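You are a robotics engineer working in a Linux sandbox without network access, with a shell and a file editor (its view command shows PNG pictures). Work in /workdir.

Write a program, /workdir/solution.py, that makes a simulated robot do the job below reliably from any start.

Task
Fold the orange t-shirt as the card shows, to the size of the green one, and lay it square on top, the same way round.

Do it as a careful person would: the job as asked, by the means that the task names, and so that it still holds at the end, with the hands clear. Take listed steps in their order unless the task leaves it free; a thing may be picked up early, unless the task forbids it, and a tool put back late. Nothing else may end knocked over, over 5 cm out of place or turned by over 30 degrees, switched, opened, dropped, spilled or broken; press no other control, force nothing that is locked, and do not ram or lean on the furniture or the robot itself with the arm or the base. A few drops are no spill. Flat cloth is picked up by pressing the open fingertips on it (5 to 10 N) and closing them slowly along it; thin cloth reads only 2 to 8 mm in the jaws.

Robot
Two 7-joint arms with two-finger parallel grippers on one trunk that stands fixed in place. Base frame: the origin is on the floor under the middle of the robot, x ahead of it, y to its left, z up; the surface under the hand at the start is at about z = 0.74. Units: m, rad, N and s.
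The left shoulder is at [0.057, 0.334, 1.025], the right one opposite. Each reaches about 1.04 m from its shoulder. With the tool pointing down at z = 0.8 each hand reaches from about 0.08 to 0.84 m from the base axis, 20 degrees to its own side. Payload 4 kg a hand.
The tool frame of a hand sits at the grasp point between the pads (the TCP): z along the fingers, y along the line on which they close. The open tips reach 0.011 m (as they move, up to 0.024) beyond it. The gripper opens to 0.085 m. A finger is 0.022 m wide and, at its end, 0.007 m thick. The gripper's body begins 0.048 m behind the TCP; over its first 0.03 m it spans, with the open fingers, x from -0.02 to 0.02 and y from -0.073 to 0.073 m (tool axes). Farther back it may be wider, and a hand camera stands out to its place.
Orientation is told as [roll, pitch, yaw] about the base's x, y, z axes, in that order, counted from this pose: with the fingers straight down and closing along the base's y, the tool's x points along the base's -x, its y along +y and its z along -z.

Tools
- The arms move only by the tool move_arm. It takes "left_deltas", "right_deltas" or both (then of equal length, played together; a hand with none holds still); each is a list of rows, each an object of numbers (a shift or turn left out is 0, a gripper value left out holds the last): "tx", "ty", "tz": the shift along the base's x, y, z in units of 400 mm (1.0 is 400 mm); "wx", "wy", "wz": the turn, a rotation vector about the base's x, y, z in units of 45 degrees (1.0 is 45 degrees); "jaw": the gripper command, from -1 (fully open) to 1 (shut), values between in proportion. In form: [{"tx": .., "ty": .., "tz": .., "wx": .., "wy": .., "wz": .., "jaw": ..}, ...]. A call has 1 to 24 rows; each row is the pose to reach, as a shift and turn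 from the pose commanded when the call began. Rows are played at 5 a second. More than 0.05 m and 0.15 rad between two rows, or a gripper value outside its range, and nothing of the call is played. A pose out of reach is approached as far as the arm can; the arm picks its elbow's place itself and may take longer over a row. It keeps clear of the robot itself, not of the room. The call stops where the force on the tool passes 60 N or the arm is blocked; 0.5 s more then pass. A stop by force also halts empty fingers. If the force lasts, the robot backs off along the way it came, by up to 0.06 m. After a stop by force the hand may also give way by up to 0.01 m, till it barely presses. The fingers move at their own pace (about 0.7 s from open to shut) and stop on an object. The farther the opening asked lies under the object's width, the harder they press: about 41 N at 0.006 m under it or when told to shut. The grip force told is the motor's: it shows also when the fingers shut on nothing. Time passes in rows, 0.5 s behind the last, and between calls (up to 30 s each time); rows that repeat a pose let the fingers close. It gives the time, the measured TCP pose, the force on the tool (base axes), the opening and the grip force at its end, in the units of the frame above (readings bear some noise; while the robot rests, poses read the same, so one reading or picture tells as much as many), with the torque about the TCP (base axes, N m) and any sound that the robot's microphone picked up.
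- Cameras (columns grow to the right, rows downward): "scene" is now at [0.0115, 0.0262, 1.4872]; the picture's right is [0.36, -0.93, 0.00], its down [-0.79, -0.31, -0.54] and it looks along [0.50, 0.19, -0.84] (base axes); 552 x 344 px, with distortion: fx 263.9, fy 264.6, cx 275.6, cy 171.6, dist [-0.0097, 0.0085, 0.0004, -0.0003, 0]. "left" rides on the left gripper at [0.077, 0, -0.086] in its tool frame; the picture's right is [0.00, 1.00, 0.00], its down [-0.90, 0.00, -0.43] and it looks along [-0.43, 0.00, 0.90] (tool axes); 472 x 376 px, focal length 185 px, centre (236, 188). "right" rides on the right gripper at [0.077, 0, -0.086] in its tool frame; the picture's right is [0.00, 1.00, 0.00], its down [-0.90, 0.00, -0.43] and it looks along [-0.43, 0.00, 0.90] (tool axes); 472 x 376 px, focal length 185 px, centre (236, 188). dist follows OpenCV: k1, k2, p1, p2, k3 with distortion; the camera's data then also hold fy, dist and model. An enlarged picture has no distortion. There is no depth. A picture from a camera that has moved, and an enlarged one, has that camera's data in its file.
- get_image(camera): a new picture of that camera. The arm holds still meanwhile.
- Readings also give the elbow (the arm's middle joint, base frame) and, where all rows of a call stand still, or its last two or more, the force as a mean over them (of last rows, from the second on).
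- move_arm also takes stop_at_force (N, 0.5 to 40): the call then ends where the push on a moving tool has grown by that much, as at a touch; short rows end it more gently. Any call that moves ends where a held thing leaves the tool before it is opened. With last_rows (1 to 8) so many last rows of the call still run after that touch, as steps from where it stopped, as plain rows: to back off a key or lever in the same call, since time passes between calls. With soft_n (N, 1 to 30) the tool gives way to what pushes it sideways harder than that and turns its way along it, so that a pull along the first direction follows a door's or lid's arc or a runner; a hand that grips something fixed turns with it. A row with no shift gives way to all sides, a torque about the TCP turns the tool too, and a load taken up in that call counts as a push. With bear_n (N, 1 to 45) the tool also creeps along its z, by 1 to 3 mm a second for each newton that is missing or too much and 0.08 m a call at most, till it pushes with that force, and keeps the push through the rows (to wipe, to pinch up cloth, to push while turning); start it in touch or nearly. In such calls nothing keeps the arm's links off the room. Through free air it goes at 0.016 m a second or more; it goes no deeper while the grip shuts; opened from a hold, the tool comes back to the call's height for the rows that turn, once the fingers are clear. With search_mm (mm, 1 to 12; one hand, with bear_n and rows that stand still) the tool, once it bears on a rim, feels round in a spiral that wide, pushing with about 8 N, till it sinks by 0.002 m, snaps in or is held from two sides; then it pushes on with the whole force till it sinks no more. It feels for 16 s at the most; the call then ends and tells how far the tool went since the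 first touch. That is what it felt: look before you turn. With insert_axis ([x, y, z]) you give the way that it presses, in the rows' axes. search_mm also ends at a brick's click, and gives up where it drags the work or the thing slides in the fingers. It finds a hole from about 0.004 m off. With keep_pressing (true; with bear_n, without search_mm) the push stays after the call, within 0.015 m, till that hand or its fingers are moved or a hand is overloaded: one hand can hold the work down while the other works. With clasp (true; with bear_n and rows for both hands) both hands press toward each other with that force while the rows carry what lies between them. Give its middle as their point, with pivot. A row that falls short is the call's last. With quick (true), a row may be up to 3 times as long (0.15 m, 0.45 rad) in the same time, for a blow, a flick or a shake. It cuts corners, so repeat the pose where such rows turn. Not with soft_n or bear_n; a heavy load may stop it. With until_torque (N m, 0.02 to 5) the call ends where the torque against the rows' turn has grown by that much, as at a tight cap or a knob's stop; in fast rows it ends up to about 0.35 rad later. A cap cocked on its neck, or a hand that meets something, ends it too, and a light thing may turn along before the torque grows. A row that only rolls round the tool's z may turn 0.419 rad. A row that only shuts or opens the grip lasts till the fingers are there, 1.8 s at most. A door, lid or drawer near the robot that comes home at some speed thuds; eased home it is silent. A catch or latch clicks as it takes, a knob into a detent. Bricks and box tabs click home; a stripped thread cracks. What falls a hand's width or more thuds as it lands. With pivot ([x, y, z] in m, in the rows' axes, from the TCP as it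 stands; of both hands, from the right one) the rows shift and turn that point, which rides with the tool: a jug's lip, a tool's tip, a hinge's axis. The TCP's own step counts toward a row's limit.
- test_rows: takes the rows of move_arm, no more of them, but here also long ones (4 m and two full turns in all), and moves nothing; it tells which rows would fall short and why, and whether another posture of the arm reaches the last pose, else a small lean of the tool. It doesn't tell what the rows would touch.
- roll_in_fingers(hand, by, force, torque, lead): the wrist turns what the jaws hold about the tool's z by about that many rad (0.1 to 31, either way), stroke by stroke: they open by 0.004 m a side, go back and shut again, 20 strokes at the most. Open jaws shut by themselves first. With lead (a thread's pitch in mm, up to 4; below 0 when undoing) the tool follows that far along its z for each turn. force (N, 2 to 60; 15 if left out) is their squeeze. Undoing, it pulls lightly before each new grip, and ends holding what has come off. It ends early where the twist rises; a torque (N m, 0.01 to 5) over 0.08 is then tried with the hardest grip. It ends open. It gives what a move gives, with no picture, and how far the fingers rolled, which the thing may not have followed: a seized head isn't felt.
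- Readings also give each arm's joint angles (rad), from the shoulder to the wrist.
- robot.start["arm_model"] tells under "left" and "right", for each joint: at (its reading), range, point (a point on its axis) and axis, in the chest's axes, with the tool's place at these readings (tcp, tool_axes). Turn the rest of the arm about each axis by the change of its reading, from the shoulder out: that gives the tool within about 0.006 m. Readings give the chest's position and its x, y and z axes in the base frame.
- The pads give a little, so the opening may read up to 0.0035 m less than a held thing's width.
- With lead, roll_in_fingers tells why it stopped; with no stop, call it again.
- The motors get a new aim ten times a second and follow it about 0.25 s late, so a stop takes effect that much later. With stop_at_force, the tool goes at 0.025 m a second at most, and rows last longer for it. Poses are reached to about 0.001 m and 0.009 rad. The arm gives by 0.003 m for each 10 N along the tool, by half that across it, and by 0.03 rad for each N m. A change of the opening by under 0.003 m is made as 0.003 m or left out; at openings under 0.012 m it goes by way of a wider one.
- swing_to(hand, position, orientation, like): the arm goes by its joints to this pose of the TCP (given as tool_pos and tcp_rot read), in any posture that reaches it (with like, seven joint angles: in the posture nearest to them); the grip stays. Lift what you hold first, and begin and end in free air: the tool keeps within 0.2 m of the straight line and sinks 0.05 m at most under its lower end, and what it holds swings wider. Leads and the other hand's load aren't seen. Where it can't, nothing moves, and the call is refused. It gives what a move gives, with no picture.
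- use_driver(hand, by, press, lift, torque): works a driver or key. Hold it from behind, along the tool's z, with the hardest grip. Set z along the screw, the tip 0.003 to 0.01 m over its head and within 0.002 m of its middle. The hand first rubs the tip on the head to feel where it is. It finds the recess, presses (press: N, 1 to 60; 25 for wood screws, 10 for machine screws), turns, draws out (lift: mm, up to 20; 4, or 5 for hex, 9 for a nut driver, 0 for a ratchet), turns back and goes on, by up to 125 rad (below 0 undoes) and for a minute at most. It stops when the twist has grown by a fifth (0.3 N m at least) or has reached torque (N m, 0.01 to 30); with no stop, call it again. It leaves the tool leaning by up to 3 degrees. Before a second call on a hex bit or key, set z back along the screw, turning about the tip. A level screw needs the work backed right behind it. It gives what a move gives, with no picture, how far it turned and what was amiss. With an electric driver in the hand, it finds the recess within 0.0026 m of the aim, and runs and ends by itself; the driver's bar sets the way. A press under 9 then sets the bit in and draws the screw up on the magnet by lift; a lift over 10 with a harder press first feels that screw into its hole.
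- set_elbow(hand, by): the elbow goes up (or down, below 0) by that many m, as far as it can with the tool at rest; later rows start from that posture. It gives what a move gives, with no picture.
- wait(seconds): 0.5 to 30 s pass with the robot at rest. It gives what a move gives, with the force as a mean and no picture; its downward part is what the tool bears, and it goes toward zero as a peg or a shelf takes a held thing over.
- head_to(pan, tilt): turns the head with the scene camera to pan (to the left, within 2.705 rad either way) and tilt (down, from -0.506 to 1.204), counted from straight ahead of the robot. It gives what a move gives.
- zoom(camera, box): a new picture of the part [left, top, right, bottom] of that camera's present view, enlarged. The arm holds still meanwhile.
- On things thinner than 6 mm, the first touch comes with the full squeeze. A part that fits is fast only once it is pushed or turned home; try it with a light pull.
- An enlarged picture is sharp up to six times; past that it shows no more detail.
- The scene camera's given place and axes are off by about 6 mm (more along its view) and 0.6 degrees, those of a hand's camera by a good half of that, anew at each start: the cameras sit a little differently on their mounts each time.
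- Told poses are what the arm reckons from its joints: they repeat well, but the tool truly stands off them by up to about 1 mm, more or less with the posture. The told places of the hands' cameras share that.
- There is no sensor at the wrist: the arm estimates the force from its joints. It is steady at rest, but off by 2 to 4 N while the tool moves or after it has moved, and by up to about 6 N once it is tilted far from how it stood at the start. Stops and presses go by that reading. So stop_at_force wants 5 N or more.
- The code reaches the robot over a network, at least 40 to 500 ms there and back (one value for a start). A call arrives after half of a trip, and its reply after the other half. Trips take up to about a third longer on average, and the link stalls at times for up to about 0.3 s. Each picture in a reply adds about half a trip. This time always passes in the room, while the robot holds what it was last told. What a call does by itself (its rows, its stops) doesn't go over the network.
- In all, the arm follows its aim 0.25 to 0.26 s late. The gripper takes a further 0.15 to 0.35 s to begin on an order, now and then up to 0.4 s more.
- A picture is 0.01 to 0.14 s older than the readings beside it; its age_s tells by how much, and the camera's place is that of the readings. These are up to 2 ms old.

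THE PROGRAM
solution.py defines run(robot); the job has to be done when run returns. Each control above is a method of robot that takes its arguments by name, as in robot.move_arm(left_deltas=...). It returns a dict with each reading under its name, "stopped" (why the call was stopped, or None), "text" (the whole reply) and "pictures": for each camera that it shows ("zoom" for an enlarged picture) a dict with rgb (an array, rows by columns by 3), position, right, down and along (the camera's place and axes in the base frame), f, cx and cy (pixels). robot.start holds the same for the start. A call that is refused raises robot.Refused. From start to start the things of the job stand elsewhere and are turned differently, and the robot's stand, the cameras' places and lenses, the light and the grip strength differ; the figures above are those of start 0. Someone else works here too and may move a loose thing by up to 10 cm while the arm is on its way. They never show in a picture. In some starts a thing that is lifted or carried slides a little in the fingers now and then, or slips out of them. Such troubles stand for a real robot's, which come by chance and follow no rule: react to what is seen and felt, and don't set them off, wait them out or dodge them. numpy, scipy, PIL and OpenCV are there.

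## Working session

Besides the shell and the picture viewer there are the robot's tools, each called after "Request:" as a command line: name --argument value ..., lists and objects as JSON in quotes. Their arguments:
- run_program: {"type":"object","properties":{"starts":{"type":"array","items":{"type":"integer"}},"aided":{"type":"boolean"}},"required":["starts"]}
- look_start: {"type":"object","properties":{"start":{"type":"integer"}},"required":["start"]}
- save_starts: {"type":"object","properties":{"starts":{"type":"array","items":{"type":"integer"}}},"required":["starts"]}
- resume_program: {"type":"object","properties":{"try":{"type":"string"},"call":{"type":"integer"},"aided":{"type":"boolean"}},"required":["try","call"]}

Start 0 reads:
time: 0.0
left_tool_pos: [0.4643, 0.2828, 1.0713]
left_tcp_rot: [-0.002, -0.002, 0.0]
left_ft_force: [0.0, 0.0, 0.0]
left_ft_torque: [0.0, 0.0, 0.0]
left_grip_width: 0.0851
left_finger_force: 0.1
left_joint angles: [-0.654, 0.452, -1.18, 1.484, 0.417, 1.482, 2.615]
left_elbow: [0.1961, 0.4459, 1.4062]
right_tool_pos: [0.5316, -0.1132, 1.0009]
right_tcp_rot: [0.0, 0.0, -0.001]
right_ft_force: [0.0, 0.0, 0.0]
right_ft_torque: [0.0, 0.0, 0.0]
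right_grip_width: 0.0851
right_finger_force: 0.0
right_joint angles: [0.086, 0.614, -0.632, 1.265, 0.356, 1.37, 2.443]
right_elbow: [0.2989, -0.316, 1.371]
chest position: [0.0, 0.0, 1.0247]
chest axes: [[1.0, -0.0004, 0.0], [0.0004, 1.0, 0.0], [0.0, 0.0, 1.0]]
head pan, tilt: [0.37, 1.005]
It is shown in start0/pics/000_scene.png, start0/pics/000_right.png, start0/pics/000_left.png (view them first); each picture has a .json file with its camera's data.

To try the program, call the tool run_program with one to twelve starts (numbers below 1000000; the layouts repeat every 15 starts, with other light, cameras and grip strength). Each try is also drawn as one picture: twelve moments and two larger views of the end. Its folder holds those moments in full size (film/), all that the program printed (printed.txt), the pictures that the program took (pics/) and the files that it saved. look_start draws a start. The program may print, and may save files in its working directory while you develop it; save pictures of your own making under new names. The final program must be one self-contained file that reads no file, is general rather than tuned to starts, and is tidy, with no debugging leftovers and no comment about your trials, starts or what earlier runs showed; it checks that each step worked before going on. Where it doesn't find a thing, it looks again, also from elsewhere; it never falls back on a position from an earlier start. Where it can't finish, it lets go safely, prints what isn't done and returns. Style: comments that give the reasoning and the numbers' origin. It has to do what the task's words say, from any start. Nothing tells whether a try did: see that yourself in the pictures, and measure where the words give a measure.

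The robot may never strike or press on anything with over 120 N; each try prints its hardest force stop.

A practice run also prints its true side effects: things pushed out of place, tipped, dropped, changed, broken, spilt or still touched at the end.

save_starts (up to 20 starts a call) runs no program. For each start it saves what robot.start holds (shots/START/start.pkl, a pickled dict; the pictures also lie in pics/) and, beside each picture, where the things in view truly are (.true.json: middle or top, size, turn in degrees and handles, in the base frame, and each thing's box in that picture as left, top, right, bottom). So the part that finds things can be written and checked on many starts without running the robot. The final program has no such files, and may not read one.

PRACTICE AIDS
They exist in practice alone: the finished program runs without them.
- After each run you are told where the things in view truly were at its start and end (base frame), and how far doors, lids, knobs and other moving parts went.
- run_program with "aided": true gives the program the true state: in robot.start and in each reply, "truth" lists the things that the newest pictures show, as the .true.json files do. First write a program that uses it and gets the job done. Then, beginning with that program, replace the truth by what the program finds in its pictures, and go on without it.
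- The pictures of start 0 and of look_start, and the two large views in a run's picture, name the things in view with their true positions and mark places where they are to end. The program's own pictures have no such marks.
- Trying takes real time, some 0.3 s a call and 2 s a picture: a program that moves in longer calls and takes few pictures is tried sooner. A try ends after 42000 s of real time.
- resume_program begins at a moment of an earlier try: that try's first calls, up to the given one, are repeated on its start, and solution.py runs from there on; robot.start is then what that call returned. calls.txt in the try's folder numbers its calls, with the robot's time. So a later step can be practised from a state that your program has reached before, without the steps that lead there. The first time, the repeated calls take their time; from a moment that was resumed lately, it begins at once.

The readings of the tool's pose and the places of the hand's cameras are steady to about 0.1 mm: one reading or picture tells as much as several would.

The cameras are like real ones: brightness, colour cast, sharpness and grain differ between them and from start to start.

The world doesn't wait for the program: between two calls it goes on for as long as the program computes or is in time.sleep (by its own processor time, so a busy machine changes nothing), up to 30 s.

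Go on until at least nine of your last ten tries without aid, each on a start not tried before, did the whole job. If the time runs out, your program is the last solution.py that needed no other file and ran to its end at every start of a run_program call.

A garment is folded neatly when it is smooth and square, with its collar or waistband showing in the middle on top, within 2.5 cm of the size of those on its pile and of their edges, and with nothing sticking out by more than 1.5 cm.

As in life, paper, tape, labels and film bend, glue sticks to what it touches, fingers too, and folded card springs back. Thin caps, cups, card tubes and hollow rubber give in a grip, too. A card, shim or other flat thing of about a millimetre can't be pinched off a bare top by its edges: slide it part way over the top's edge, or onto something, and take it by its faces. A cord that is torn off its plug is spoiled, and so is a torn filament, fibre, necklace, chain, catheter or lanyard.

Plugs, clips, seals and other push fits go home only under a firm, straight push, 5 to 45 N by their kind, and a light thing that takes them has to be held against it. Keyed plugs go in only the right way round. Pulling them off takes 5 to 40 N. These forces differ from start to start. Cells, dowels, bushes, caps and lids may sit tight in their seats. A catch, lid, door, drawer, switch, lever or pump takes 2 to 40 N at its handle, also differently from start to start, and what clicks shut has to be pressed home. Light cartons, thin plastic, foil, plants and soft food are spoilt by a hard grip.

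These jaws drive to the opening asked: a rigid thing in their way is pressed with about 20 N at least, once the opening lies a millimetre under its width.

```bash
cd /workdir; ls -laR . | head -50; cat start0/pics/*.json; nproc; free -g; python3 -V
```

```text
.:
total 16
drwxr-xr-x  4 agent agent 4096 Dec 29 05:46 .
drwxr-xr-x 22 root  root  4096 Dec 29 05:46 ..
drwxr-xr-x  2 agent agent 4096 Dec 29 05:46 pics
drwxr-xr-x  3 agent agent 4096 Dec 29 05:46 start0

./pics:
total 8
drwxr-xr-x 2 agent agent 4096 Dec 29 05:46 .
drwxr-xr-x 4 agent agent 4096 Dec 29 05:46 ..

./start0:
total 12
drwxr-xr-x 3 agent agent 4096 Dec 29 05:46 .
drwxr-xr-x 4 agent agent 4096 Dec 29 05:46 ..
drwxr-xr-x 2 agent agent 4096 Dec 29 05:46 pics

./start0/pics:
total 740
drwxr-xr-x 2 agent agent   4096 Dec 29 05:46 .
drwxr-xr-x 3 agent agent   4096 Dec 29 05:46 ..
-rw-r--r-- 1 agent agent    196 Jan  1  1970 000_left.json
-rw-r--r-- 1 agent agent 201709 Jan  1  1970 000_left.png
-rw-r--r-- 1 agent agent    196 Jan  1  1970 000_right.json
-rw-r--r-- 1 agent agent 238627 Jan  1  1970 000_right.png
-rw-r--r-- 1 agent agent    277 Jan  1  1970 000_scene.json
-rw-r--r-- 1 agent agent 286743 Jan  1  1970 000_scene.png
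{"position": [0.3868, 0.2833, 1.1576], "right": [0.0008, 1.0, -0.0015], "down": [0.9018, -0.0001, 0.4322], "along": [0.4322, -0.0016, -0.9018], "f": 184.7, "cx": 236.0, "cy": 188.0, "age_s": 0.12}{"position": [0.4551, -0.1127, 1.0873], "right": [0.0016, 1.0, -0.0001], "down": [0.9024, -0.0015, 0.431], "along": [0.431, -0.0008, -0.9024], "f": 184.7, "cx": 236.0, "cy": 188.0, "age_s": 0.127}{"position": [0.0115, 0.0262, 1.4872], "right": [0.3618, -0.9322, 0.0], "down": [-0.7873, -0.3056, -0.5355], "along": [0.4992, 0.1938, -0.8445], "f": 263.9, "cx": 275.6, "cy": 171.6, "fy": 264.6, "dist": [-0.0097, 0.0085, 0.0004, -0.0003, 0], "model": "radial", "age_s": 0.133}2
               total        used        free      shared  buff/cache   available
Mem:               3           0           3           0           0           3
Swap:              0           0           0
Python 3.13.15
```

View /workdir/start0/pics/000_scene.png

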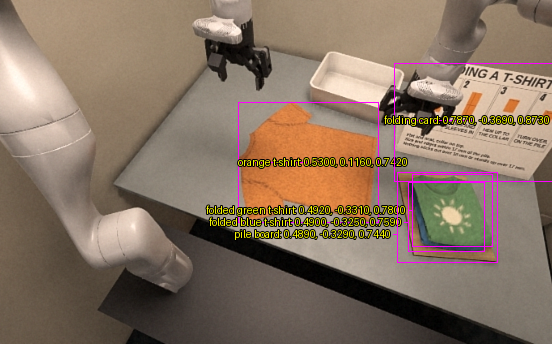

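View /workdir/start0/pics/000_right.png

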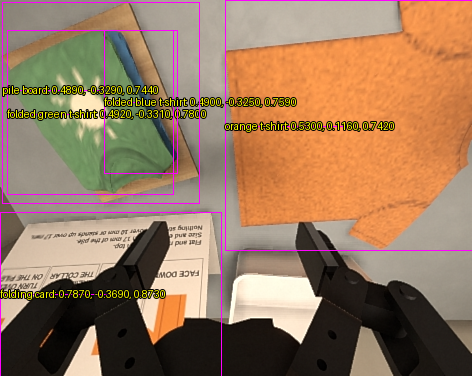

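View /workdir/start0/pics/000_left.png

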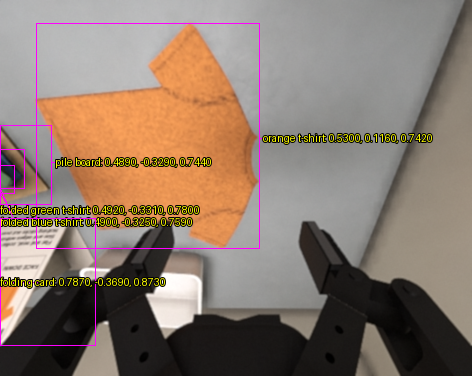

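Request:
save_starts --starts '[0,1,2,3,4,5,6,7,8,9,10,11,12,13,14]'

```text
shots/0: start.pkl, pics/000_scene.true.json, pics/000_right.true.json, pics/000_left.true.json
shots/1: start.pkl, pics/000_scene.true.json, pics/000_right.true.json, pics/000_left.true.json
shots/2: start.pkl, pics/000_scene.true.json, pics/000_right.true.json, pics/000_left.true.json
shots/3: start.pkl, pics/000_scene.true.json, pics/000_right.true.json, pics/000_left.true.json
shots/4: start.pkl, pics/000_scene.true.json, pics/000_right.true.json, pics/000_left.true.json
shots/5: start.pkl, pics/000_scene.true.json, pics/000_right.true.json, pics/000_left.true.json
shots/6: start.pkl, pics/000_scene.true.json, pics/000_right.true.json, pics/000_left.true.json
shots/7: start.pkl, pics/000_scene.true.json, pics/000_right.true.json, pics/000_left.true.json
shots/8: start.pkl, pics/000_scene.true.json, pics/000_right.true.json, pics/000_left.true.json
shots/9: start.pkl, pics/000_scene.true.json, pics/000_right.true.json, pics/000_left.true.json
shots/10: start.pkl, pics/000_scene.true.json, pics/000_right.true.json, pics/000_left.true.json
shots/11: start.pkl, pics/000_scene.true.json, pics/000_right.true.json, pics/000_left.true.json
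shots/12: start.pkl, pics/000_scene.true.json, pics/000_right.true.json, pics/000_left.true.json
shots/13: start.pkl, pics/000_scene.true.json, pics/000_right.true.json, pics/000_left.true.json
shots/14: start.pkl, pics/000_scene.true.json, pics/000_right.true.json, pics/000_left.true.json
```

```bash
cd /workdir; ls shots/0 shots/0/pics; cat shots/0/pics/000_scene.true.json; python3 -c "
import pickle
s=pickle.load(open('shots/0/start.pkl','rb'))
for k,v in s.items():
    if k=='pictures':
        for c,p in v.items(): print(c,{a:(b.shape if a=='rgb' else b) for a,b in p.items()})
    else: print(k,repr(v))
"
python3 -c "
from PIL import Image
W=Image.new('RGB',(552*3,344*5))
for i in range(15):
    W.paste(Image.open(f'shots/{i}/pics/000_scene.png'),((i%3)*552,(i//3)*344))
W.save('/tmp/all.png')
"; pip list 2>/dev/null
```

```text
shots/0:
pics
start.pkl

shots/0/pics:
000_left.json
000_left.png
000_left.true.json
000_right.json
000_right.png
000_right.true.json
000_scene.json
000_scene.png
000_scene.true.json
{"time_s": 0.0, "things": [{"name": "orange t-shirt", "centre": [0.53, 0.116, 0.742], "corners": [[0.383, -0.129, 0.742], [0.715, -0.101, 0.742], [0.771, 0.252, 0.743], [0.268, 0.209, 0.743]], "top_z": 0.748, "own_corners": [[0.715, -0.101, 0.742], [0.383, -0.129, 0.742], [0.268, 0.209, 0.743], [0.771, 0.252, 0.743]], "lies_open": 1.0, "neck": [0.512, 0.318, 0.742], "box": [238, 102, 378, 222]}, {"name": "folded green t-shirt", "centre": [0.492, -0.331, 0.78], "size": [0.189, 0.229, 0.021], "yaw": -72.0, "tilt": 0, "foot_top_z": [0.77, 0.791], "box": [412, 174, 492, 246]}, {"name": "folded blue t-shirt", "centre": [0.49, -0.325, 0.759], "size": [0.189, 0.229, 0.021], "yaw": -75.0, "tilt": 0, "foot_top_z": [0.747, 0.771], "box": [408, 182, 484, 251]}, {"name": "pile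 board", "centre": [0.489, -0.329, 0.744], "size": [0.22, 0.27, 0.009], "yaw": -74.0, "tilt": 0, "foot_top_z": [0.74, 0.749], "box": [397, 172, 497, 262]}, {"name": "folding card", "centre": [0.787, -0.369, 0.873], "size": [0.42, 0.193, 0.265], "yaw": -86.0, "tilt": 0, "foot_top_z": [0.74, 1.005], "box": [394, 63, 555, 181]}]}stopped None
text 'time: 0.0\nleft_tool_pos: [0.4643, 0.2828, 1.0713]\nleft_tcp_rot: [-0.002, -0.002, 0.0]\nleft_ft_force: [0.0, 0.0, 0.0]\nleft_ft_torque: [0.0, 0.0, 0.0]\nleft_grip_width: 0.0851\nleft_finger_force: 0.1\nleft_joint angles: [-0.654, 0.452, -1.18, 1.484, 0.417, 1.482, 2.615]\nleft_elbow: [0.1961, 0.4459, 1.4062]\nright_tool_pos: [0.5316, -0.1132, 1.0009]\nright_tcp_rot: [0.0, 0.0, -0.001]\nright_ft_force: [0.0, 0.0, 0.0]\nright_ft_torque: [0.0, 0.0, 0.0]\nright_grip_width: 0.0851\nright_finger_force: 0.0\nright_joint angles: [0.086, 0.614, -0.632, 1.265, 0.356, 1.37, 2.443]\nright_elbow: [0.2989, -0.316, 1.371]\nchest position: [0.0, 0.0, 1.0247]\nchest axes: [[1.0, -0.0004, 0.0], [0.0004, 1.0, 0.0], [0.0, 0.0, 1.0]]\nhead pan, tilt: [0.37, 1.005]'
time 0.0
left_tool_pos [0.4643, 0.2828, 1.0713]
left_tcp_rot [-0.002, -0.002, 0.0]
left_ft_force [0.0, 0.0, 0.0]
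left_ft_torque [0.0, 0.0, 0.0]
left_grip_width 0.0851
left_finger_force 0.1
left_joint angles [-0.654, 0.452, -1.18, 1.484, 0.417, 1.482, 2.615]
left_elbow [0.1961, 0.4459, 1.4062]
right_tool_pos [0.5316, -0.1132, 1.0009]
right_tcp_rot [0.0, 0.0, -0.001]
right_ft_force [0.0, 0.0, 0.0]
right_ft_torque [0.0, 0.0, 0.0]
right_grip_width 0.0851
right_finger_force 0.0
right_joint angles [0.086, 0.614, -0.632, 1.265, 0.356, 1.37, 2.443]
right_elbow [0.2989, -0.316, 1.371]
chest position [0.0, 0.0, 1.0247]
chest axes [[1.0, -0.0004, 0.0], [0.0004, 1.0, 0.0], [0.0, 0.0, 1.0]]
head pan, tilt [0.37, 1.005]
scene {'position': array([0.0115, 0.0262, 1.4872]), 'right': array([ 0.3618, -0.9322,  0.    ]), 'down': array([-0.7873, -0.3056, -0.5355]), 'along': array([ 0.4992,  0.1938, -0.8445]), 'f': 263.9, 'cx': 275.6, 'cy': 171.6, 'fy': 264.6, 'dist': array([-0.0097,  0.0085,  0.0004, -0.0003,  0.    ]), 'model': 'radial', 'age_s': 0.133, 'rgb': (344, 552, 3)}
right {'position': array([ 0.4551, -0.1127,  1.0873]), 'right': array([ 1.6e-03,  1.0e+00, -1.0e-04]), 'down': array([ 0.9024, -0.0015,  0.431 ]), 'along': array([ 4.310e-01, -8.000e-04, -9.024e-01]), 'f': 184.7, 'cx': 236.0, 'cy': 188.0, 'age_s': 0.127, 'rgb': (376, 472, 3)}
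left {'position': array([0.3868, 0.2833, 1.1576]), 'right': array([ 8.0e-04,  1.0e+00, -1.5e-03]), 'down': array([ 9.018e-01, -1.000e-04,  4.322e-01]), 'along': array([ 0.4322, -0.0016, -0.9018]), 'f': 184.7, 'cx': 236.0, 'cy': 188.0, 'age_s': 0.12, 'rgb': (376, 472, 3)}
arm_model {'left': {'at': [-0.65397, 0.45221, -1.18002, 1.48423, 0.41748, 1.48126, 2.61503], 'range': [[-3.05433, 3.05433], [-2.19911, 2.19911], [-3.05433, 3.05433], [0.03491, 2.53073], [-3.05433, 3.05433], [-2.04204, 2.04204], [-3.05433, 3.05433]], 'point': [[0.06, 0.33, -0.1284], [0.0567, 0.3343, 0.0], [0.1258, 0.3952, 0.1892], [0.196, 0.446, 0.381], [0.3728, 0.3366, 0.3653], [0.464, 0.2834, 0.3559], [0.4641, 0.2831, 0.1885]], 'axis': [[0.0, 0.0, -1.0], [-0.6084, 0.7937, 0.0], [0.3468, 0.2658, 0.8995], [0.4284, 0.8083, -0.404], [0.8613, -0.5005, -0.088], [0.5024, 0.8646, -0.0002], [0.0011, -0.0009, -1.0]], 'slides': [False, False, False, False, False, False, False], 'tcp': [0.4642, 0.283, 0.0464], 'tool_axes': [[-1.0, -0.0001, -0.0011], [-0.0001, 1.0, -0.0009], [0.0011, -0.0009, -1.0]]}, 'right': {'at': [0.085, 0.6147, -0.63251, 1.26624, 0.35517, 1.37043, 2.44276], 'range': [[-3.05433, 3.05433], [-2.19911, 2.19911], [-3.05433, 3.05433], [0.03491, 2.53073], [-3.05433, 3.05433], [-2.04204, 2.04204], [-3.05433, 3.05433]], 'point': [[0.06, -0.33, -0.1284], [0.0605, -0.3354, 0.0], [0.1819, -0.3314, 0.1719], [0.2993, -0.3162, 0.3459], [0.4523, -0.1801, 0.3067], [0.5317, -0.1132, 0.2856], [0.5316, -0.113, 0.1182]], 'axis': [[0.0, 0.0, 1.0], [-0.0849, 0.9964, 0.0], [-0.5746, -0.049, -0.8169], [-0.5497, 0.7626, 0.3409], [-0.7508, -0.63, 0.1987], [-0.6428, 0.766, 0.0001], [-0.0003, -0.0003, 1.0]], 'slides': [False, False, False, False, False, False, False], 'tcp': [0.5316, -0.113, -0.0239], 'tool_axes': [[-1.0,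 0.0007, -0.0003], [0.0007, 1.0, 0.0003], [0.0003, 0.0003, -1.0]]}}
```

View /tmp/all.png

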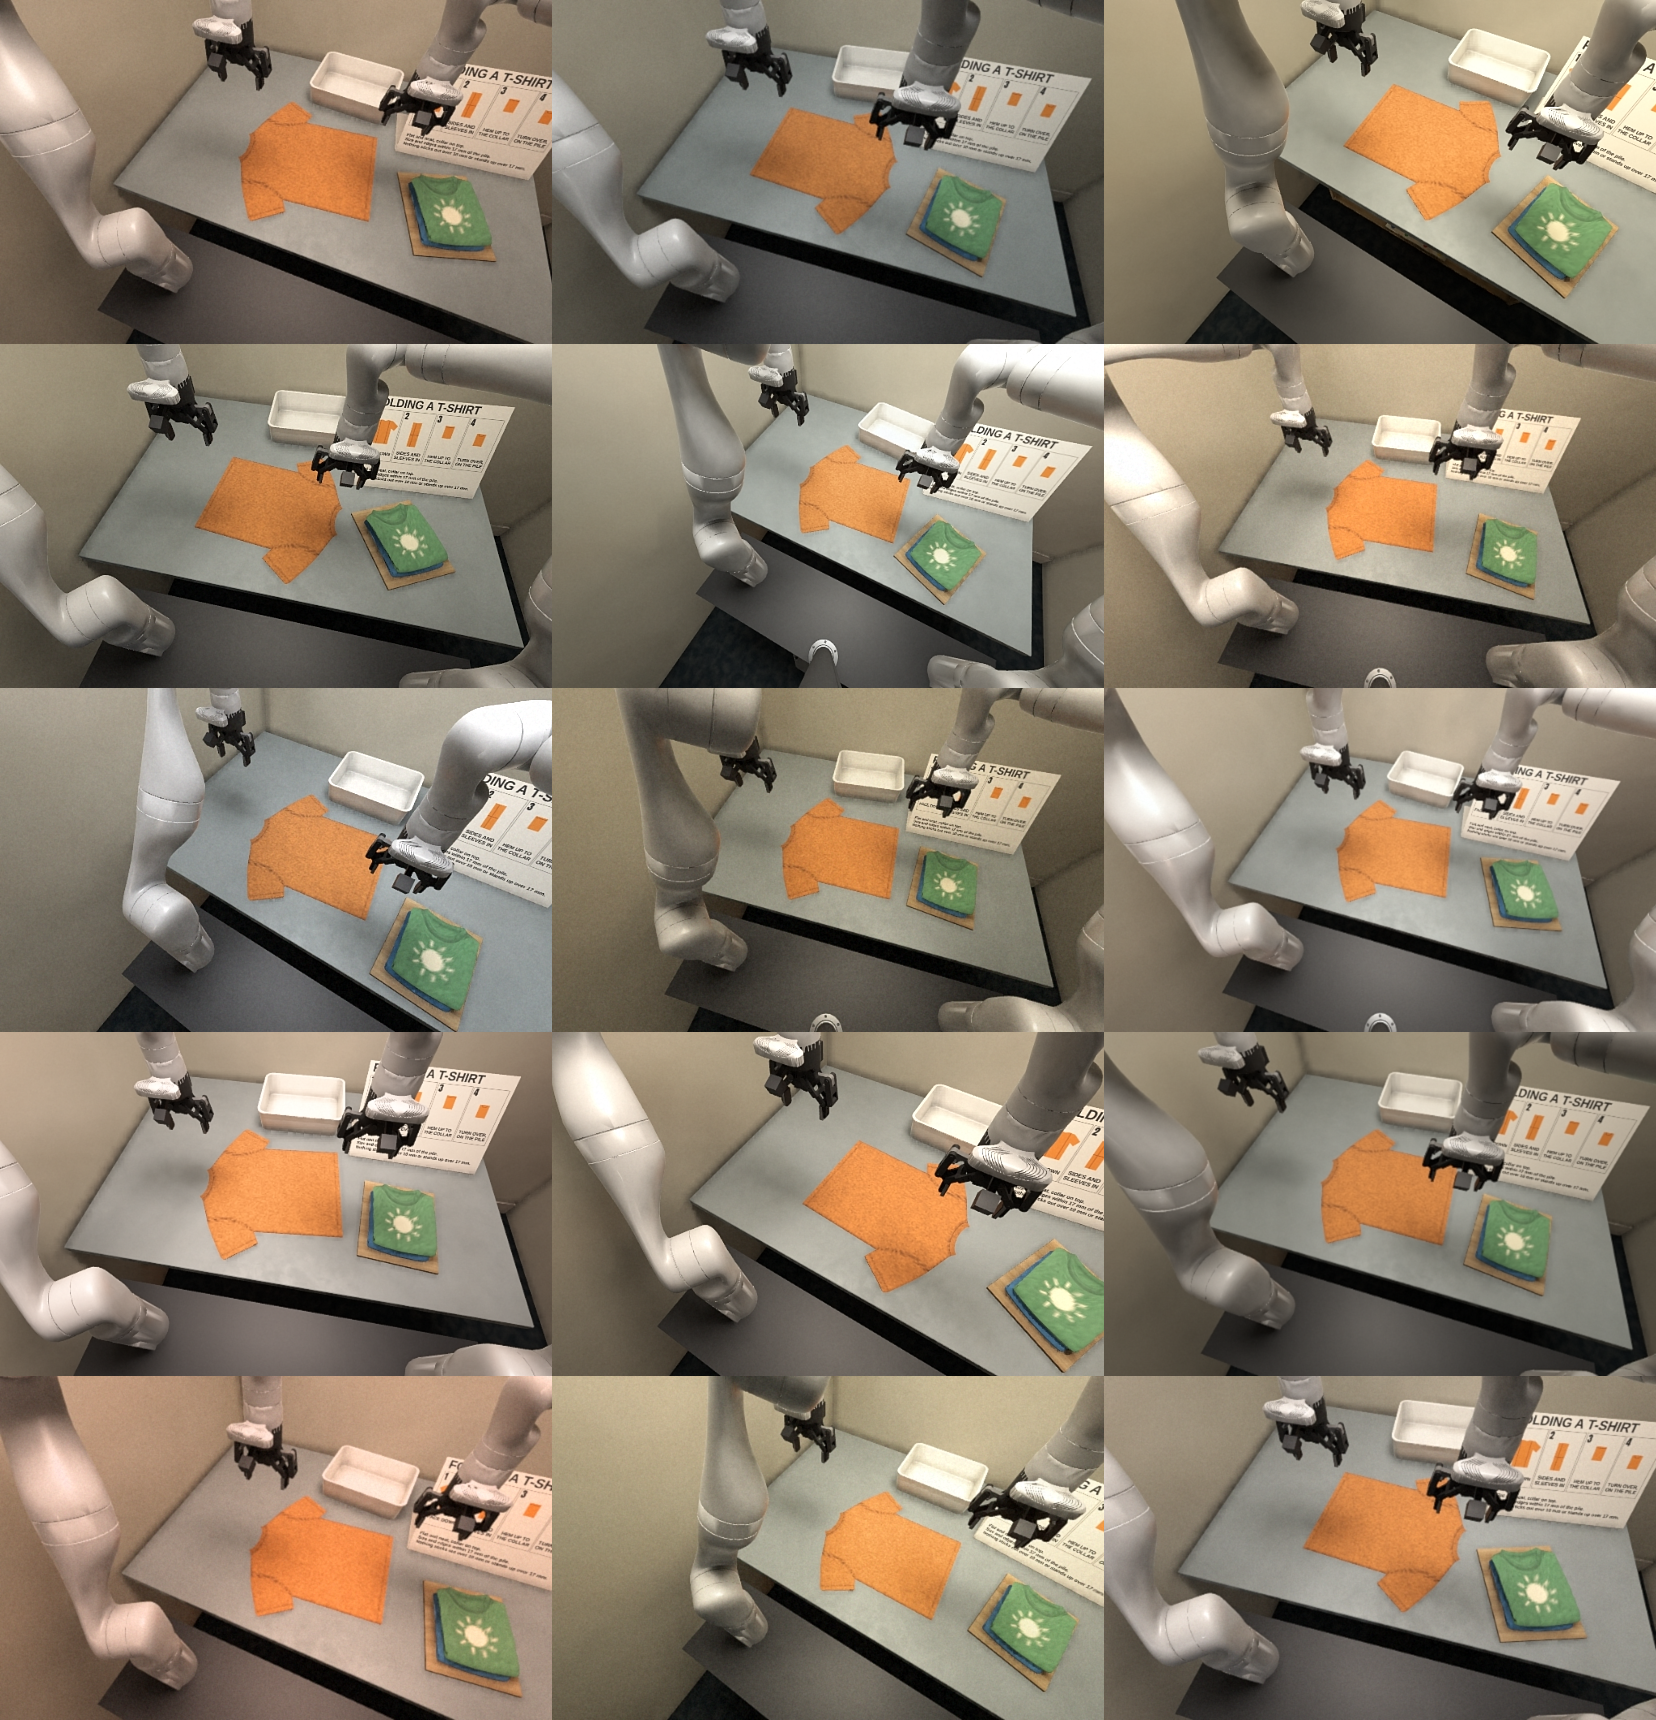

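```bash
cd /workdir; python3 -c "
import json,pickle,numpy as np
for i in range(15):
    t={}
    for c in ['scene','left','right']:
        for th in json.load(open(f'shots/{i}/pics/000_{c}.true.json'))['things']: t[th['name']]=th
    s=pickle.load(open(f'shots/{i}/start.pkl','rb'))
    o=t['orange t-shirt']
    oc=np.array(o['own_corners'])
    print(i,'c',o['centre'],'neck',o['neck'][:2],'corn',oc[:,:2].tolist(),'hemw %.3f span %.3f len %.3f'%(np.linalg.norm(oc[0]-oc[1]),np.linalg.norm(oc[2]-oc[3]),np.linalg.norm((oc[0]+oc[1])/2-o['neck'])))
    for k in t:
        if k!='orange t-shirt': print('     ',k,t[k]['centre'],t[k]['size'],t[k]['yaw'],t[k]['foot_top_z'])
    print('     ',s['left_tool_pos'],s['right_tool_pos'],s['chest position'],s['pictures']['scene']['position'])
"
cat > solution.py <<'EOF'
import numpy as np
def run(robot):
    s=robot.start
    def go(h,d,n):
        return robot.move_arm(**{h+'_deltas':[dict(tx=d[0]*(i+1)/n/.4,ty=d[1]*(i+1)/n/.4,tz=d[2]*(i+1)/n/.4) for i in range(n)]})
    r=go('right',np.array([0.3,-0.55,1.1])-s['right_tool_pos'],16)
    print(r['text'], r.keys(), r['pictures'].keys())
    r=robot.head_to(pan=-0.45,tilt=0.7)
    print(r['text'], r['pictures'].keys())
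    r=robot.get_image(camera='scene')
    r=robot.zoom(camera='scene',box=[180,100,380,240])
    print(r['text'], {k:(v.shape if k=='rgb' else v) for k,v in r['pictures']['zoom'].items()})
    r=robot.head_to(pan=-0.65,tilt=0.9)
    r=robot.zoom(camera='scene',box=[200,100,360,240])
    print(r['text'], {k:(v.shape if k=='rgb' else v) for k,v in r['pictures']['zoom'].items()})
    print(r['truth'])
EOF
```

```text
0 c [0.53, 0.116, 0.742] neck [0.512, 0.318] corn [[0.715, -0.101], [0.383, -0.129], [0.268, 0.209], [0.771, 0.252]] hemw 0.333 span 0.505 len 0.435
      folded green t-shirt [0.492, -0.331, 0.78] [0.189, 0.229, 0.021] -72.0 [0.77, 0.791]
      folded blue t-shirt [0.49, -0.325, 0.759] [0.189, 0.229, 0.021] -75.0 [0.747, 0.771]
      pile board [0.489, -0.329, 0.744] [0.22, 0.27, 0.009] -74.0 [0.74, 0.749]
      folding card [0.787, -0.369, 0.873] [0.42, 0.193, 0.265] -86.0 [0.74, 1.005]
      [0.4643, 0.2828, 1.0713] [0.5316, -0.1132, 1.0009] [0.0, 0.0, 1.0247] [0.0115 0.0262 1.4872]
1 c [0.53, 0.153, 0.742] neck [0.514, -0.048] corn [[0.381, 0.397], [0.713, 0.372], [0.772, 0.02], [0.269, 0.058]] hemw 0.333 span 0.504 len 0.434
      folded green t-shirt [0.415, -0.273, 0.78] [0.189, 0.229, 0.021] -106.0 [0.77, 0.791]
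      folded blue t-shirt [0.413, -0.269, 0.759] [0.189, 0.229, 0.021] -109.0 [0.747, 0.771]
      pile board [0.413, -0.269, 0.744] [0.22, 0.27, 0.009] -107.0 [0.74, 0.749]
      [0.4497, 0.3055, 1.067] [0.375, -0.0307, 1.0773] [-0.0, -0.0001, 1.0251] [0.0136 0.0188 1.4868]
2 c [0.58, 0.203, 0.742] neck [0.586, 0.001] corn [[0.408, 0.431], [0.74, 0.44], [0.836, 0.096], [0.331, 0.082]] hemw 0.332 span 0.505 len 0.435
      folded green t-shirt [0.486, -0.223, 0.78] [0.189, 0.229, 0.021] -106.0 [0.77, 0.791]
      folded blue t-shirt [0.484, -0.22, 0.759] [0.189, 0.229, 0.021] -109.0 [0.747, 0.771]
      pile board [0.484, -0.22, 0.744] [0.22, 0.27, 0.009] -107.0 [0.74, 0.749]
      [0.447, 0.4044, 1.043] [0.4572, -0.0507, 1.0087] [0.0001, 0.0001, 1.0248] [0.0042 0.0371 1.4855]
3 c [0.529, 0.103, 0.742] neck [0.509, -0.098] corn [[0.388, 0.351], [0.719, 0.317], [0.769, -0.037], [0.267, 0.015]] hemw 0.333 span 0.505 len 0.434
      folded green t-shirt [0.474, -0.307, 0.78] [0.189, 0.229, 0.021] -63.0 [0.77, 0.791]
      folded blue t-shirt [0.47, -0.308, 0.759] [0.189, 0.229, 0.021] -66.0 [0.747, 0.771]
      pile board [0.47, -0.306, 0.744] [0.22, 0.27, 0.009] -64.0 [0.74, 0.749]
      [0.4515, 0.3025, 1.0691] [0.4549, -0.0632, 0.9957] [0.0, -0.0, 1.0247] [0.0146 0.014  1.4867]
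4 c [0.53, 0.166, 0.742] neck [0.516, 0.368] corn [[0.712, -0.054], [0.379, -0.077], [0.27, 0.263], [0.774, 0.298]] hemw 0.334 span 0.505 len 0.435
      folded green t-shirt [0.415, -0.25, 0.78] [0.189, 0.229, 0.021] -112.0 [0.77, 0.791]
      folded blue t-shirt [0.414, -0.242, 0.759] [0.189, 0.229, 0.021] -115.0 [0.747, 0.771]
      pile board [0.414, -0.246, 0.744] [0.22, 0.27, 0.009] -113.0 [0.74, 0.749]
      [0.485, 0.3974, 1.0524] [0.4573, -0.048, 1.0027] [0.0003, 0.0001, 1.0248] [0.0061 0.0304 1.4838]
5 c [0.53, 0.116, 0.742] neck [0.529, 0.319] corn [[0.697, -0.115], [0.364, -0.116], [0.277, 0.23], [0.782, 0.232]] hemw 0.333 span 0.505 len 0.435
      folded green t-shirt [0.417, -0.373, 0.78] [0.189, 0.229, 0.021] -101.0 [0.77, 0.791]
      folded blue t-shirt [0.415, -0.373, 0.759] [0.189, 0.229, 0.021] -104.0 [0.747, 0.771]
      pile board [0.414, -0.369, 0.744] [0.22, 0.27, 0.009] -102.0 [0.74, 0.749]
      [0.5265, 0.3402, 1.0001] [0.4489, -0.1006, 1.0662] [0.0001, -0.0001, 1.0249] [0.015  0.0148 1.4874]
6 c [0.529, 0.216, 0.742] neck [0.51, 0.418] corn [[0.717, 0.001], [0.386, -0.03], [0.267, 0.306], [0.77, 0.354]] hemw 0.332 span 0.505 len 0.434
      folded green t-shirt [0.382, -0.214, 0.78] [0.189, 0.229, 0.021] -93.0 [0.77, 0.791]
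      folded blue t-shirt [0.38, -0.214, 0.759] [0.189, 0.229, 0.021] -95.0 [0.747, 0.771]
      pile board [0.379, -0.211, 0.744] [0.22, 0.27, 0.009] -94.0 [0.74, 0.749]
      [0.5416, 0.5219, 0.9911] [0.3754, -0.0246, 1.0027] [-0.0001, -0.0001, 1.0245] [0.0071 0.0384 1.4888]
7 c [0.53, 0.116, 0.742] neck [0.53, 0.319] corn [[0.697, -0.116], [0.364, -0.116], [0.278, 0.231], [0.782, 0.231]] hemw 0.333 span 0.504 len 0.435
      folded green t-shirt [0.478, -0.302, 0.78] [0.189, 0.229, 0.021] -96.0 [0.77, 0.791]
      folded blue t-shirt [0.477, -0.304, 0.759] [0.189, 0.229, 0.021] -99.0 [0.747, 0.771]
      pile board [0.476, -0.298, 0.744] [0.22, 0.27, 0.009] -97.0 [0.74, 0.749]
      folding card [0.779, -0.354, 0.873] [0.42, 0.193, 0.265] -91.0 [0.74, 1.005]
      [0.4722, 0.3638, 1.0394] [0.5256, -0.1364, 1.0267] [-0.0001, -0.0001, 1.0248] [0.014  0.0184 1.4872]
8 c [0.53, 0.116, 0.742] neck [0.52, 0.318] corn [[0.707, -0.108], [0.374, -0.123], [0.272, 0.219], [0.777, 0.242]] hemw 0.333 span 0.506 len 0.434
      folded green t-shirt [0.473, -0.371, 0.78] [0.189, 0.229, 0.021] -77.0 [0.77, 0.791]
      folded blue t-shirt [0.472, -0.362, 0.759] [0.189, 0.229, 0.021] -80.0 [0.747, 0.771]
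      pile board [0.469, -0.369, 0.744] [0.22, 0.27, 0.009] -79.0 [0.74, 0.749]
      folding card [0.757, -0.362, 0.873] [0.42, 0.193, 0.265] -91.0 [0.74, 1.005]
      [0.4734, 0.2655, 1.0455] [0.53, -0.119, 1.016] [-0.0001, 0.0, 1.0245] [0.0139 0.0191 1.4873]
9 c [0.529, 0.116, 0.742] neck [0.51, 0.318] corn [[0.717, -0.099], [0.386, -0.13], [0.267, 0.207], [0.77, 0.254]] hemw 0.332 span 0.505 len 0.434
      folded green t-shirt [0.463, -0.295, 0.78] [0.189, 0.229, 0.021] -93.0 [0.77, 0.791]
      folded blue t-shirt [0.461, -0.296, 0.759] [0.189, 0.229, 0.021] -96.0 [0.747, 0.771]
      pile board [0.46, -0.292, 0.744] [0.22, 0.27, 0.009] -95.0 [0.74, 0.749]
      [0.5119, 0.319, 0.9875] [0.443, -0.1223, 1.0498] [-0.0001, 0.0, 1.0247] [0.0151 0.0117 1.487 ]
10 c [0.529, 0.103, 0.742] neck [0.511, -0.098] corn [[0.385, 0.35], [0.716, 0.319], [0.77, -0.034], [0.268, 0.012]] hemw 0.332 span 0.504 len 0.434
      [0.4259, 0.3382, 1.08] [0.3742, -0.037, 1.0664] [0.0002, 0.0, 1.0248] [0.0077 0.0363 1.4882]
11 c [0.53, 0.166, 0.742] neck [0.532, 0.369] corn [[0.694, -0.068], [0.361, -0.064], [0.279, 0.284], [0.784, 0.278]] hemw 0.333 span 0.505 len 0.435
      folded green t-shirt [0.44, -0.262, 0.78] [0.189, 0.229, 0.021] -96.0 [0.77, 0.791]
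      folded blue t-shirt [0.439, -0.264, 0.759] [0.189, 0.229, 0.021] -99.0 [0.747, 0.771]
      pile board [0.438, -0.258, 0.744] [0.22, 0.27, 0.009] -98.0 [0.74, 0.749]
      [0.4701, 0.4667, 1.0548] [0.3749, -0.0304, 1.0377] [0.0001, -0.0, 1.025] [0.0136 0.0209 1.4876]
12 c [0.53, 0.116, 0.742] neck [0.516, 0.318] corn [[0.711, -0.104], [0.379, -0.126], [0.27, 0.214], [0.774, 0.247]] hemw 0.333 span 0.505 len 0.434
      folded green t-shirt [0.455, -0.347, 0.78] [0.189, 0.229, 0.021] -82.0 [0.77, 0.791]
      folded blue t-shirt [0.455, -0.338, 0.759] [0.189, 0.229, 0.021] -84.0 [0.747, 0.771]
      pile board [0.452, -0.344, 0.744] [0.22, 0.27, 0.009] -83.0 [0.74, 0.749]
      folding card [0.777, -0.362, 0.873] [0.42, 0.193, 0.265] -89.0 [0.74, 1.005]
      [0.4755, 0.2627, 1.0567] [0.5225, -0.1485, 1.0152] [0.0, 0.0002, 1.025] [0.0138 0.0299 1.4912]
13 c [0.53, 0.116, 0.742] neck [0.53, 0.319] corn [[0.697, -0.116], [0.364, -0.116], [0.278, 0.231], [0.782, 0.231]] hemw 0.333 span 0.504 len 0.435
      folded green t-shirt [0.496, -0.359, 0.78] [0.189, 0.229, 0.021] -103.0 [0.77, 0.791]
      folded blue t-shirt [0.495, -0.358, 0.759] [0.189, 0.229, 0.021] -105.0 [0.747, 0.771]
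      pile board [0.494, -0.355, 0.744] [0.22, 0.27, 0.009] -104.0 [0.74, 0.749]
      [0.4905, 0.391, 1.0541] [0.449, -0.1, 1.0811] [-0.0001, -0.0001, 1.025] [0.006  0.0386 1.4877]
14 c [0.53, 0.103, 0.742] neck [0.513, -0.098] corn [[0.383, 0.348], [0.715, 0.321], [0.772, -0.032], [0.269, 0.01]] hemw 0.333 span 0.505 len 0.434
      folded green t-shirt [0.41, -0.3, 0.78] [0.189, 0.229, 0.021] -72.0 [0.77, 0.791]
      folded blue t-shirt [0.408, -0.294, 0.759] [0.189, 0.229, 0.021] -74.0 [0.747, 0.771]
      pile board [0.407, -0.298, 0.744] [0.22, 0.27, 0.009] -73.0 [0.74, 0.749]
      [0.4663, 0.2777, 1.0288] [0.3727, -0.0524, 1.0554] [0.0001, -0.0, 1.0249] [0.0136 0.0176 1.4865]
```

Request:
run_program --starts '[0]' --aided true

```text
start 0: the program ran to its end; ended at 10 s after 6 calls; force stops 0; side effects: none; picture: runs/002_start0/film.png
truly, at the start (base frame, m): orange t-shirt middle [0.53, 0.116, 0.742], its own corners (two of the hem, then the upper outer ends) [[0.715, -0.101, 0.742], [0.383, -0.129, 0.742], [0.268, 0.209, 0.743], [0.771, 0.252, 0.743]], the middle of its top edge [0.512, 0.318, 0.742], 100% lying open; folded green t-shirt middle [0.492, -0.331, 0.78], turned -72.0 degrees; folded blue t-shirt middle [0.49, -0.325, 0.759], turned -75.0 degrees; pile board middle [0.489, -0.329, 0.744], turned -74.0 degrees; folding card middle [0.787, -0.369, 0.873], turned -86.0 degrees
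truly, at the end (base frame, m): orange t-shirt middle [0.53, 0.116, 0.742], its own corners (two of the hem, then the upper outer ends) [[0.715, -0.101, 0.742], [0.383, -0.129, 0.742], [0.268, 0.209, 0.743], [0.771, 0.252, 0.743]], the middle of its top edge [0.512, 0.318, 0.742], 100% lying open; folded green t-shirt middle [0.492, -0.331, 0.78], turned -72.0 degrees; folded blue t-shirt middle [0.49, -0.325, 0.759], turned -75.0 degrees
ilt: [0.37, 1.005] dict_keys(['stopped', 'text', 'time', 'left_tool_pos', 'left_tcp_rot', 'left_ft_force', 'left_ft_torque', 'left_grip_width', 'left_finger_force', 'left_joint angles', 'left_elbow', 'right_tool_pos', 'right_tcp_rot', 'right_ft_force', 'right_ft_torque', 'right_grip_width', 'right_finger_force', 'right_joint angles', 'right_elbow', "right joints allow a turn about the tool's z of", 'chest position', 'chest axes', 'head pan, tilt', 'truth', 'pictures']) dict_keys([])
time: 7.0
left_tool_pos: [0.4643, 0.2828, 1.0713]
left_tcp_rot: [-0.002, -0.002, 0.0]
left_ft_force: [0.6, -0.3, -0.1]
left_ft_torque: [0.01, 0.13, 0.01]
left_grip_width: 0.0851
left_finger_force: 0.1
left_joint angles: [-0.653, 0.452, -1.18, 1.484, 0.417, 1.482, 2.615]
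left_elbow: [0.1961, 0.4459, 1.4062]
right_tool_pos: [0.3005, -0.5486, 1.0997]
right_tcp_rot: [0.0, 0.0, 0.0]
right_ft_force: [0.6, 2.8, 2.1]
right_ft_torque: [-0.48, -0.07, -0.04]
right_grip_width: 0.0851
right_finger_force: 0.0
right_joint angles: [-1.784, 0.675, -1.897, 1.63, 0.642, 1.724, 3.06]
right_elbow: [-0.0081, -0.5799, 1.3571]
chest position: [0.0, 0.0, 1.0247]
chest axes: [[1.0, 0.0, 0.0], [0.0, 1.0, 0.0], [0.0, 0.0, 1.0]]
head pan, tilt: [-0.449, 0.7] dict_keys([])
2.48 times; it has an f, cx and cy of its own {'position': array([ 0.0245, -0.0389,  1.5122]), 'right': array([-0.434 , -0.9009,  0.    ]), 'down': array([-0.5801,  0.2795, -0.7651]), 'along': array([ 0.6893, -0.3321, -0.6439]), 'f': 653.9, 'cx': 264.8, 'cy': 177.2, 'age_s': 0.115, 'rgb': (347, 552, 3)}
2.48 times; it has an f, cx and cy of its own {'position': array([ 0.0069, -0.0479,  1.4951]), 'right': array([-0.6057, -0.7957,  0.    ]), 'down': array([-0.624 ,  0.4749, -0.6206]), 'along': array([ 0.4938, -0.3759, -0.7841]), 'f': 653.9, 'cx': 264.9, 'cy': 177.2, 'age_s': 0.124, 'rgb': (347, 552, 3)}
[{'name': 'orange t-shirt', 'centre': [0.53, 0.116, 0.742], 'corners': [[0.383, -0.129, 0.742], [0.715, -0.101, 0.742], [0.771, 0.252, 0.743], [0.268, 0.209, 0.743]], 'top_z': 0.748, 'own_corners': [[0.715, -0.101, 0.742], [0.383, -0.129, 0.742], [0.268, 0.209, 0.743], [0.771, 0.252, 0.743]], 'lies_open': 1.0, 'neck': [0.512, 0.318, 0.742]}, {'name': 'folded green t-shirt', 'centre': [0.492, -0.331, 0.78], 'size': [0.189, 0.229, 0.021], 'yaw': -72.0, 'tilt': 0, 'foot_top_z': [0.77, 0.791]}, {'name': 'folded blue t-shirt', 'centre': [0.49, -0.325, 0.759], 'size': [0.189, 0.229, 0.021], 'yaw': -75.0, 'tilt': 0, 'foot_top_z': [0.747, 0.771]}]
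```

```bash
cd /workdir; ls -R runs/002_start0; cat runs/002_start0/calls.txt; head -30 runs/002_start0/printed.txt
```

```text
runs/002_start0:
calls.txt
film
film.png
pics
printed.txt
solution.py

runs/002_start0/film:
00_0s.png
01_0s.png
02_5s.png
03_5s.png
04_5s.png
05_5s.png
06_7s.png
07_7s.png
08_7s.png
09_7s.png
10_10s.png
11_10s.png

runs/002_start0/pics:
000_left.json
000_left.png
000_right.json
000_right.png
000_scene.json
000_scene.png
004_scene.json
004_scene.png
005_zoom.json
005_zoom.png
007_zoom.json
007_zoom.png
1 5.0 s move_arm
2 7.0 s head_to
3 7.3 s get_image
4 7.9 s zoom
5 9.6 s head_to
6 10.0 s zoom
time: 5.0
left_tool_pos: [0.4643, 0.2828, 1.0713]
left_tcp_rot: [0.0, -0.002, 0.0]
left_ft_force: [0.5, -0.2, -0.1]
left_ft_torque: [-0.02, 0.13, 0.01]
left_grip_width: 0.0851
left_finger_force: 0.1
left_joint angles: [-0.653, 0.452, -1.18, 1.484, 0.417, 1.482, 2.615]
left_elbow: [0.1961, 0.4459, 1.4062]
right_tool_pos: [0.3002, -0.5497, 1.0998]
right_tcp_rot: [0.0, 0.0, -0.001]
right_ft_force: [1.0, 3.1, 2.0]
right_ft_torque: [-0.43, -0.02, -0.05]
right_grip_width: 0.0851
right_finger_force: 0.1
right_joint angles: [-1.785, 0.677, -1.897, 1.628, 0.644, 1.726, 3.061]
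right_elbow: [-0.009, -0.5801, 1.357]
right joints allow a turn about the tool's z of: [6.283, -0.349]
chest position: [0.0, 0.0, 1.0247]
chest axes: [[1.0, 0.0, 0.0], [0.0, 1.0, 0.0], [0.0, 0.0, 1.0]]
head pan, tilt: [0.37, 1.005] dict_keys(['stopped', 'text', 'time', 'left_tool_pos', 'left_tcp_rot', 'left_ft_force', 'left_ft_torque', 'left_grip_width', 'left_finger_force', 'left_joint angles', 'left_elbow', 'right_tool_pos', 'right_tcp_rot', 'right_ft_force', 'right_ft_torque', 'right_grip_width', 'right_finger_force', 'right_joint angles', 'right_elbow', "right joints allow a turn about the tool's z of", 'chest position', 'chest axes', 'head pan, tilt', 'truth', 'pictures']) dict_keys([])
time: 7.0
left_tool_pos: [0.4643, 0.2828, 1.0713]
left_tcp_rot: [-0.002, -0.002, 0.0]
left_ft_force: [0.6, -0.3, -0.1]
left_ft_torque: [0.01, 0.13, 0.01]
left_grip_width: 0.0851
left_finger_force: 0.1
left_joint angles: [-0.653, 0.452, -1.18, 1.484, 0.417, 1.482, 2.615]
left_elbow: [0.1961, 0.4459, 1.4062]
```

View /workdir/runs/002_start0/film.png

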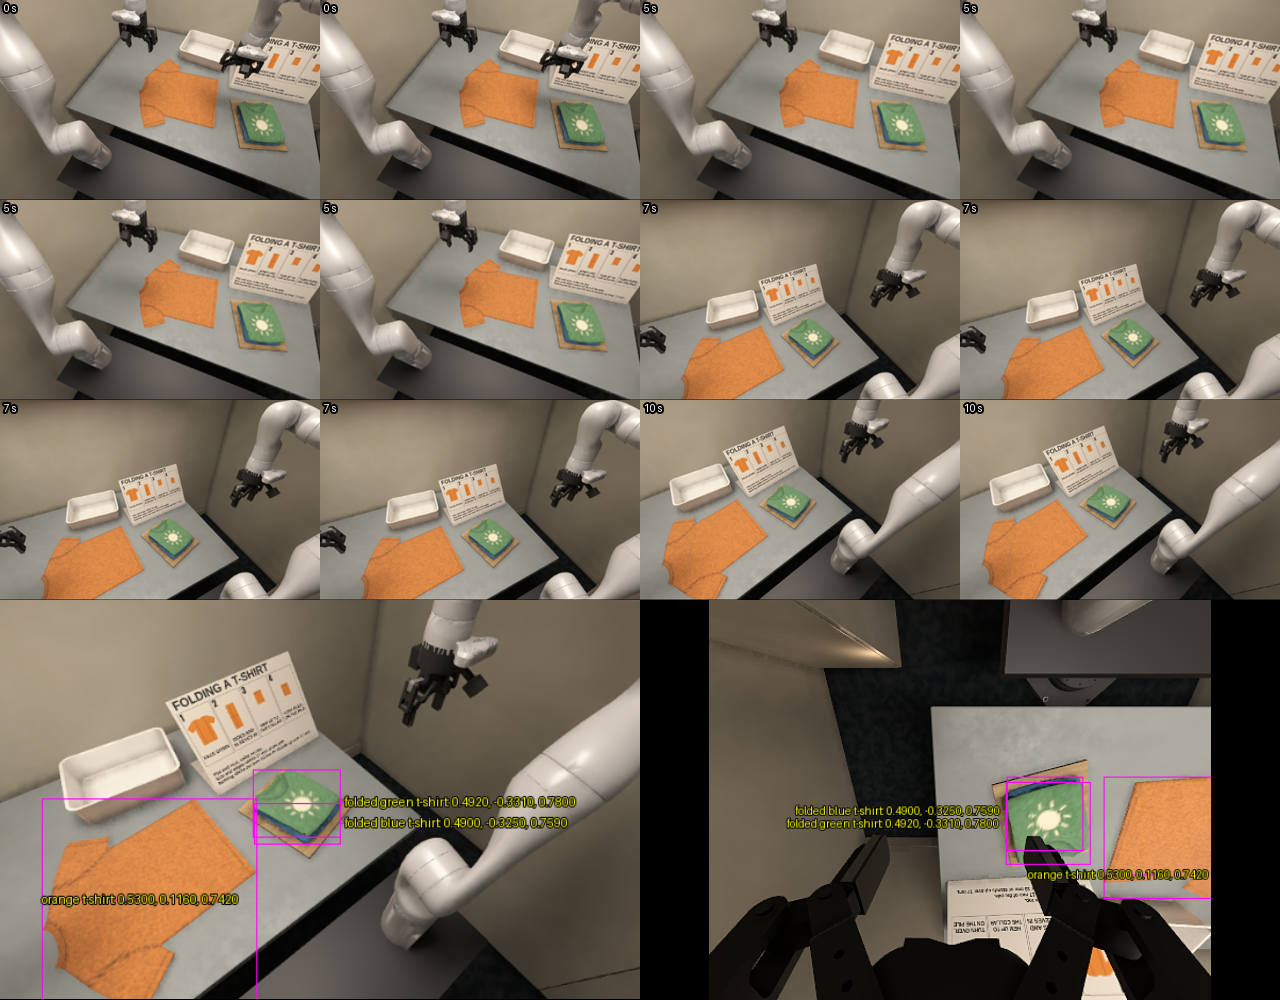

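```bash
cd /workdir; python3 -c "
from PIL import Image
a=Image.open('runs/002_start0/pics/005_zoom.png').resize((1104,694),Image.LANCZOS)
b=Image.open('runs/002_start0/pics/007_zoom.png').resize((1104,694),Image.LANCZOS)
W=Image.new('RGB',(1104,1388));W.paste(a,(0,0));W.paste(b,(0,694));W.save('/tmp/a.png')"
```

```text
(no output)
```

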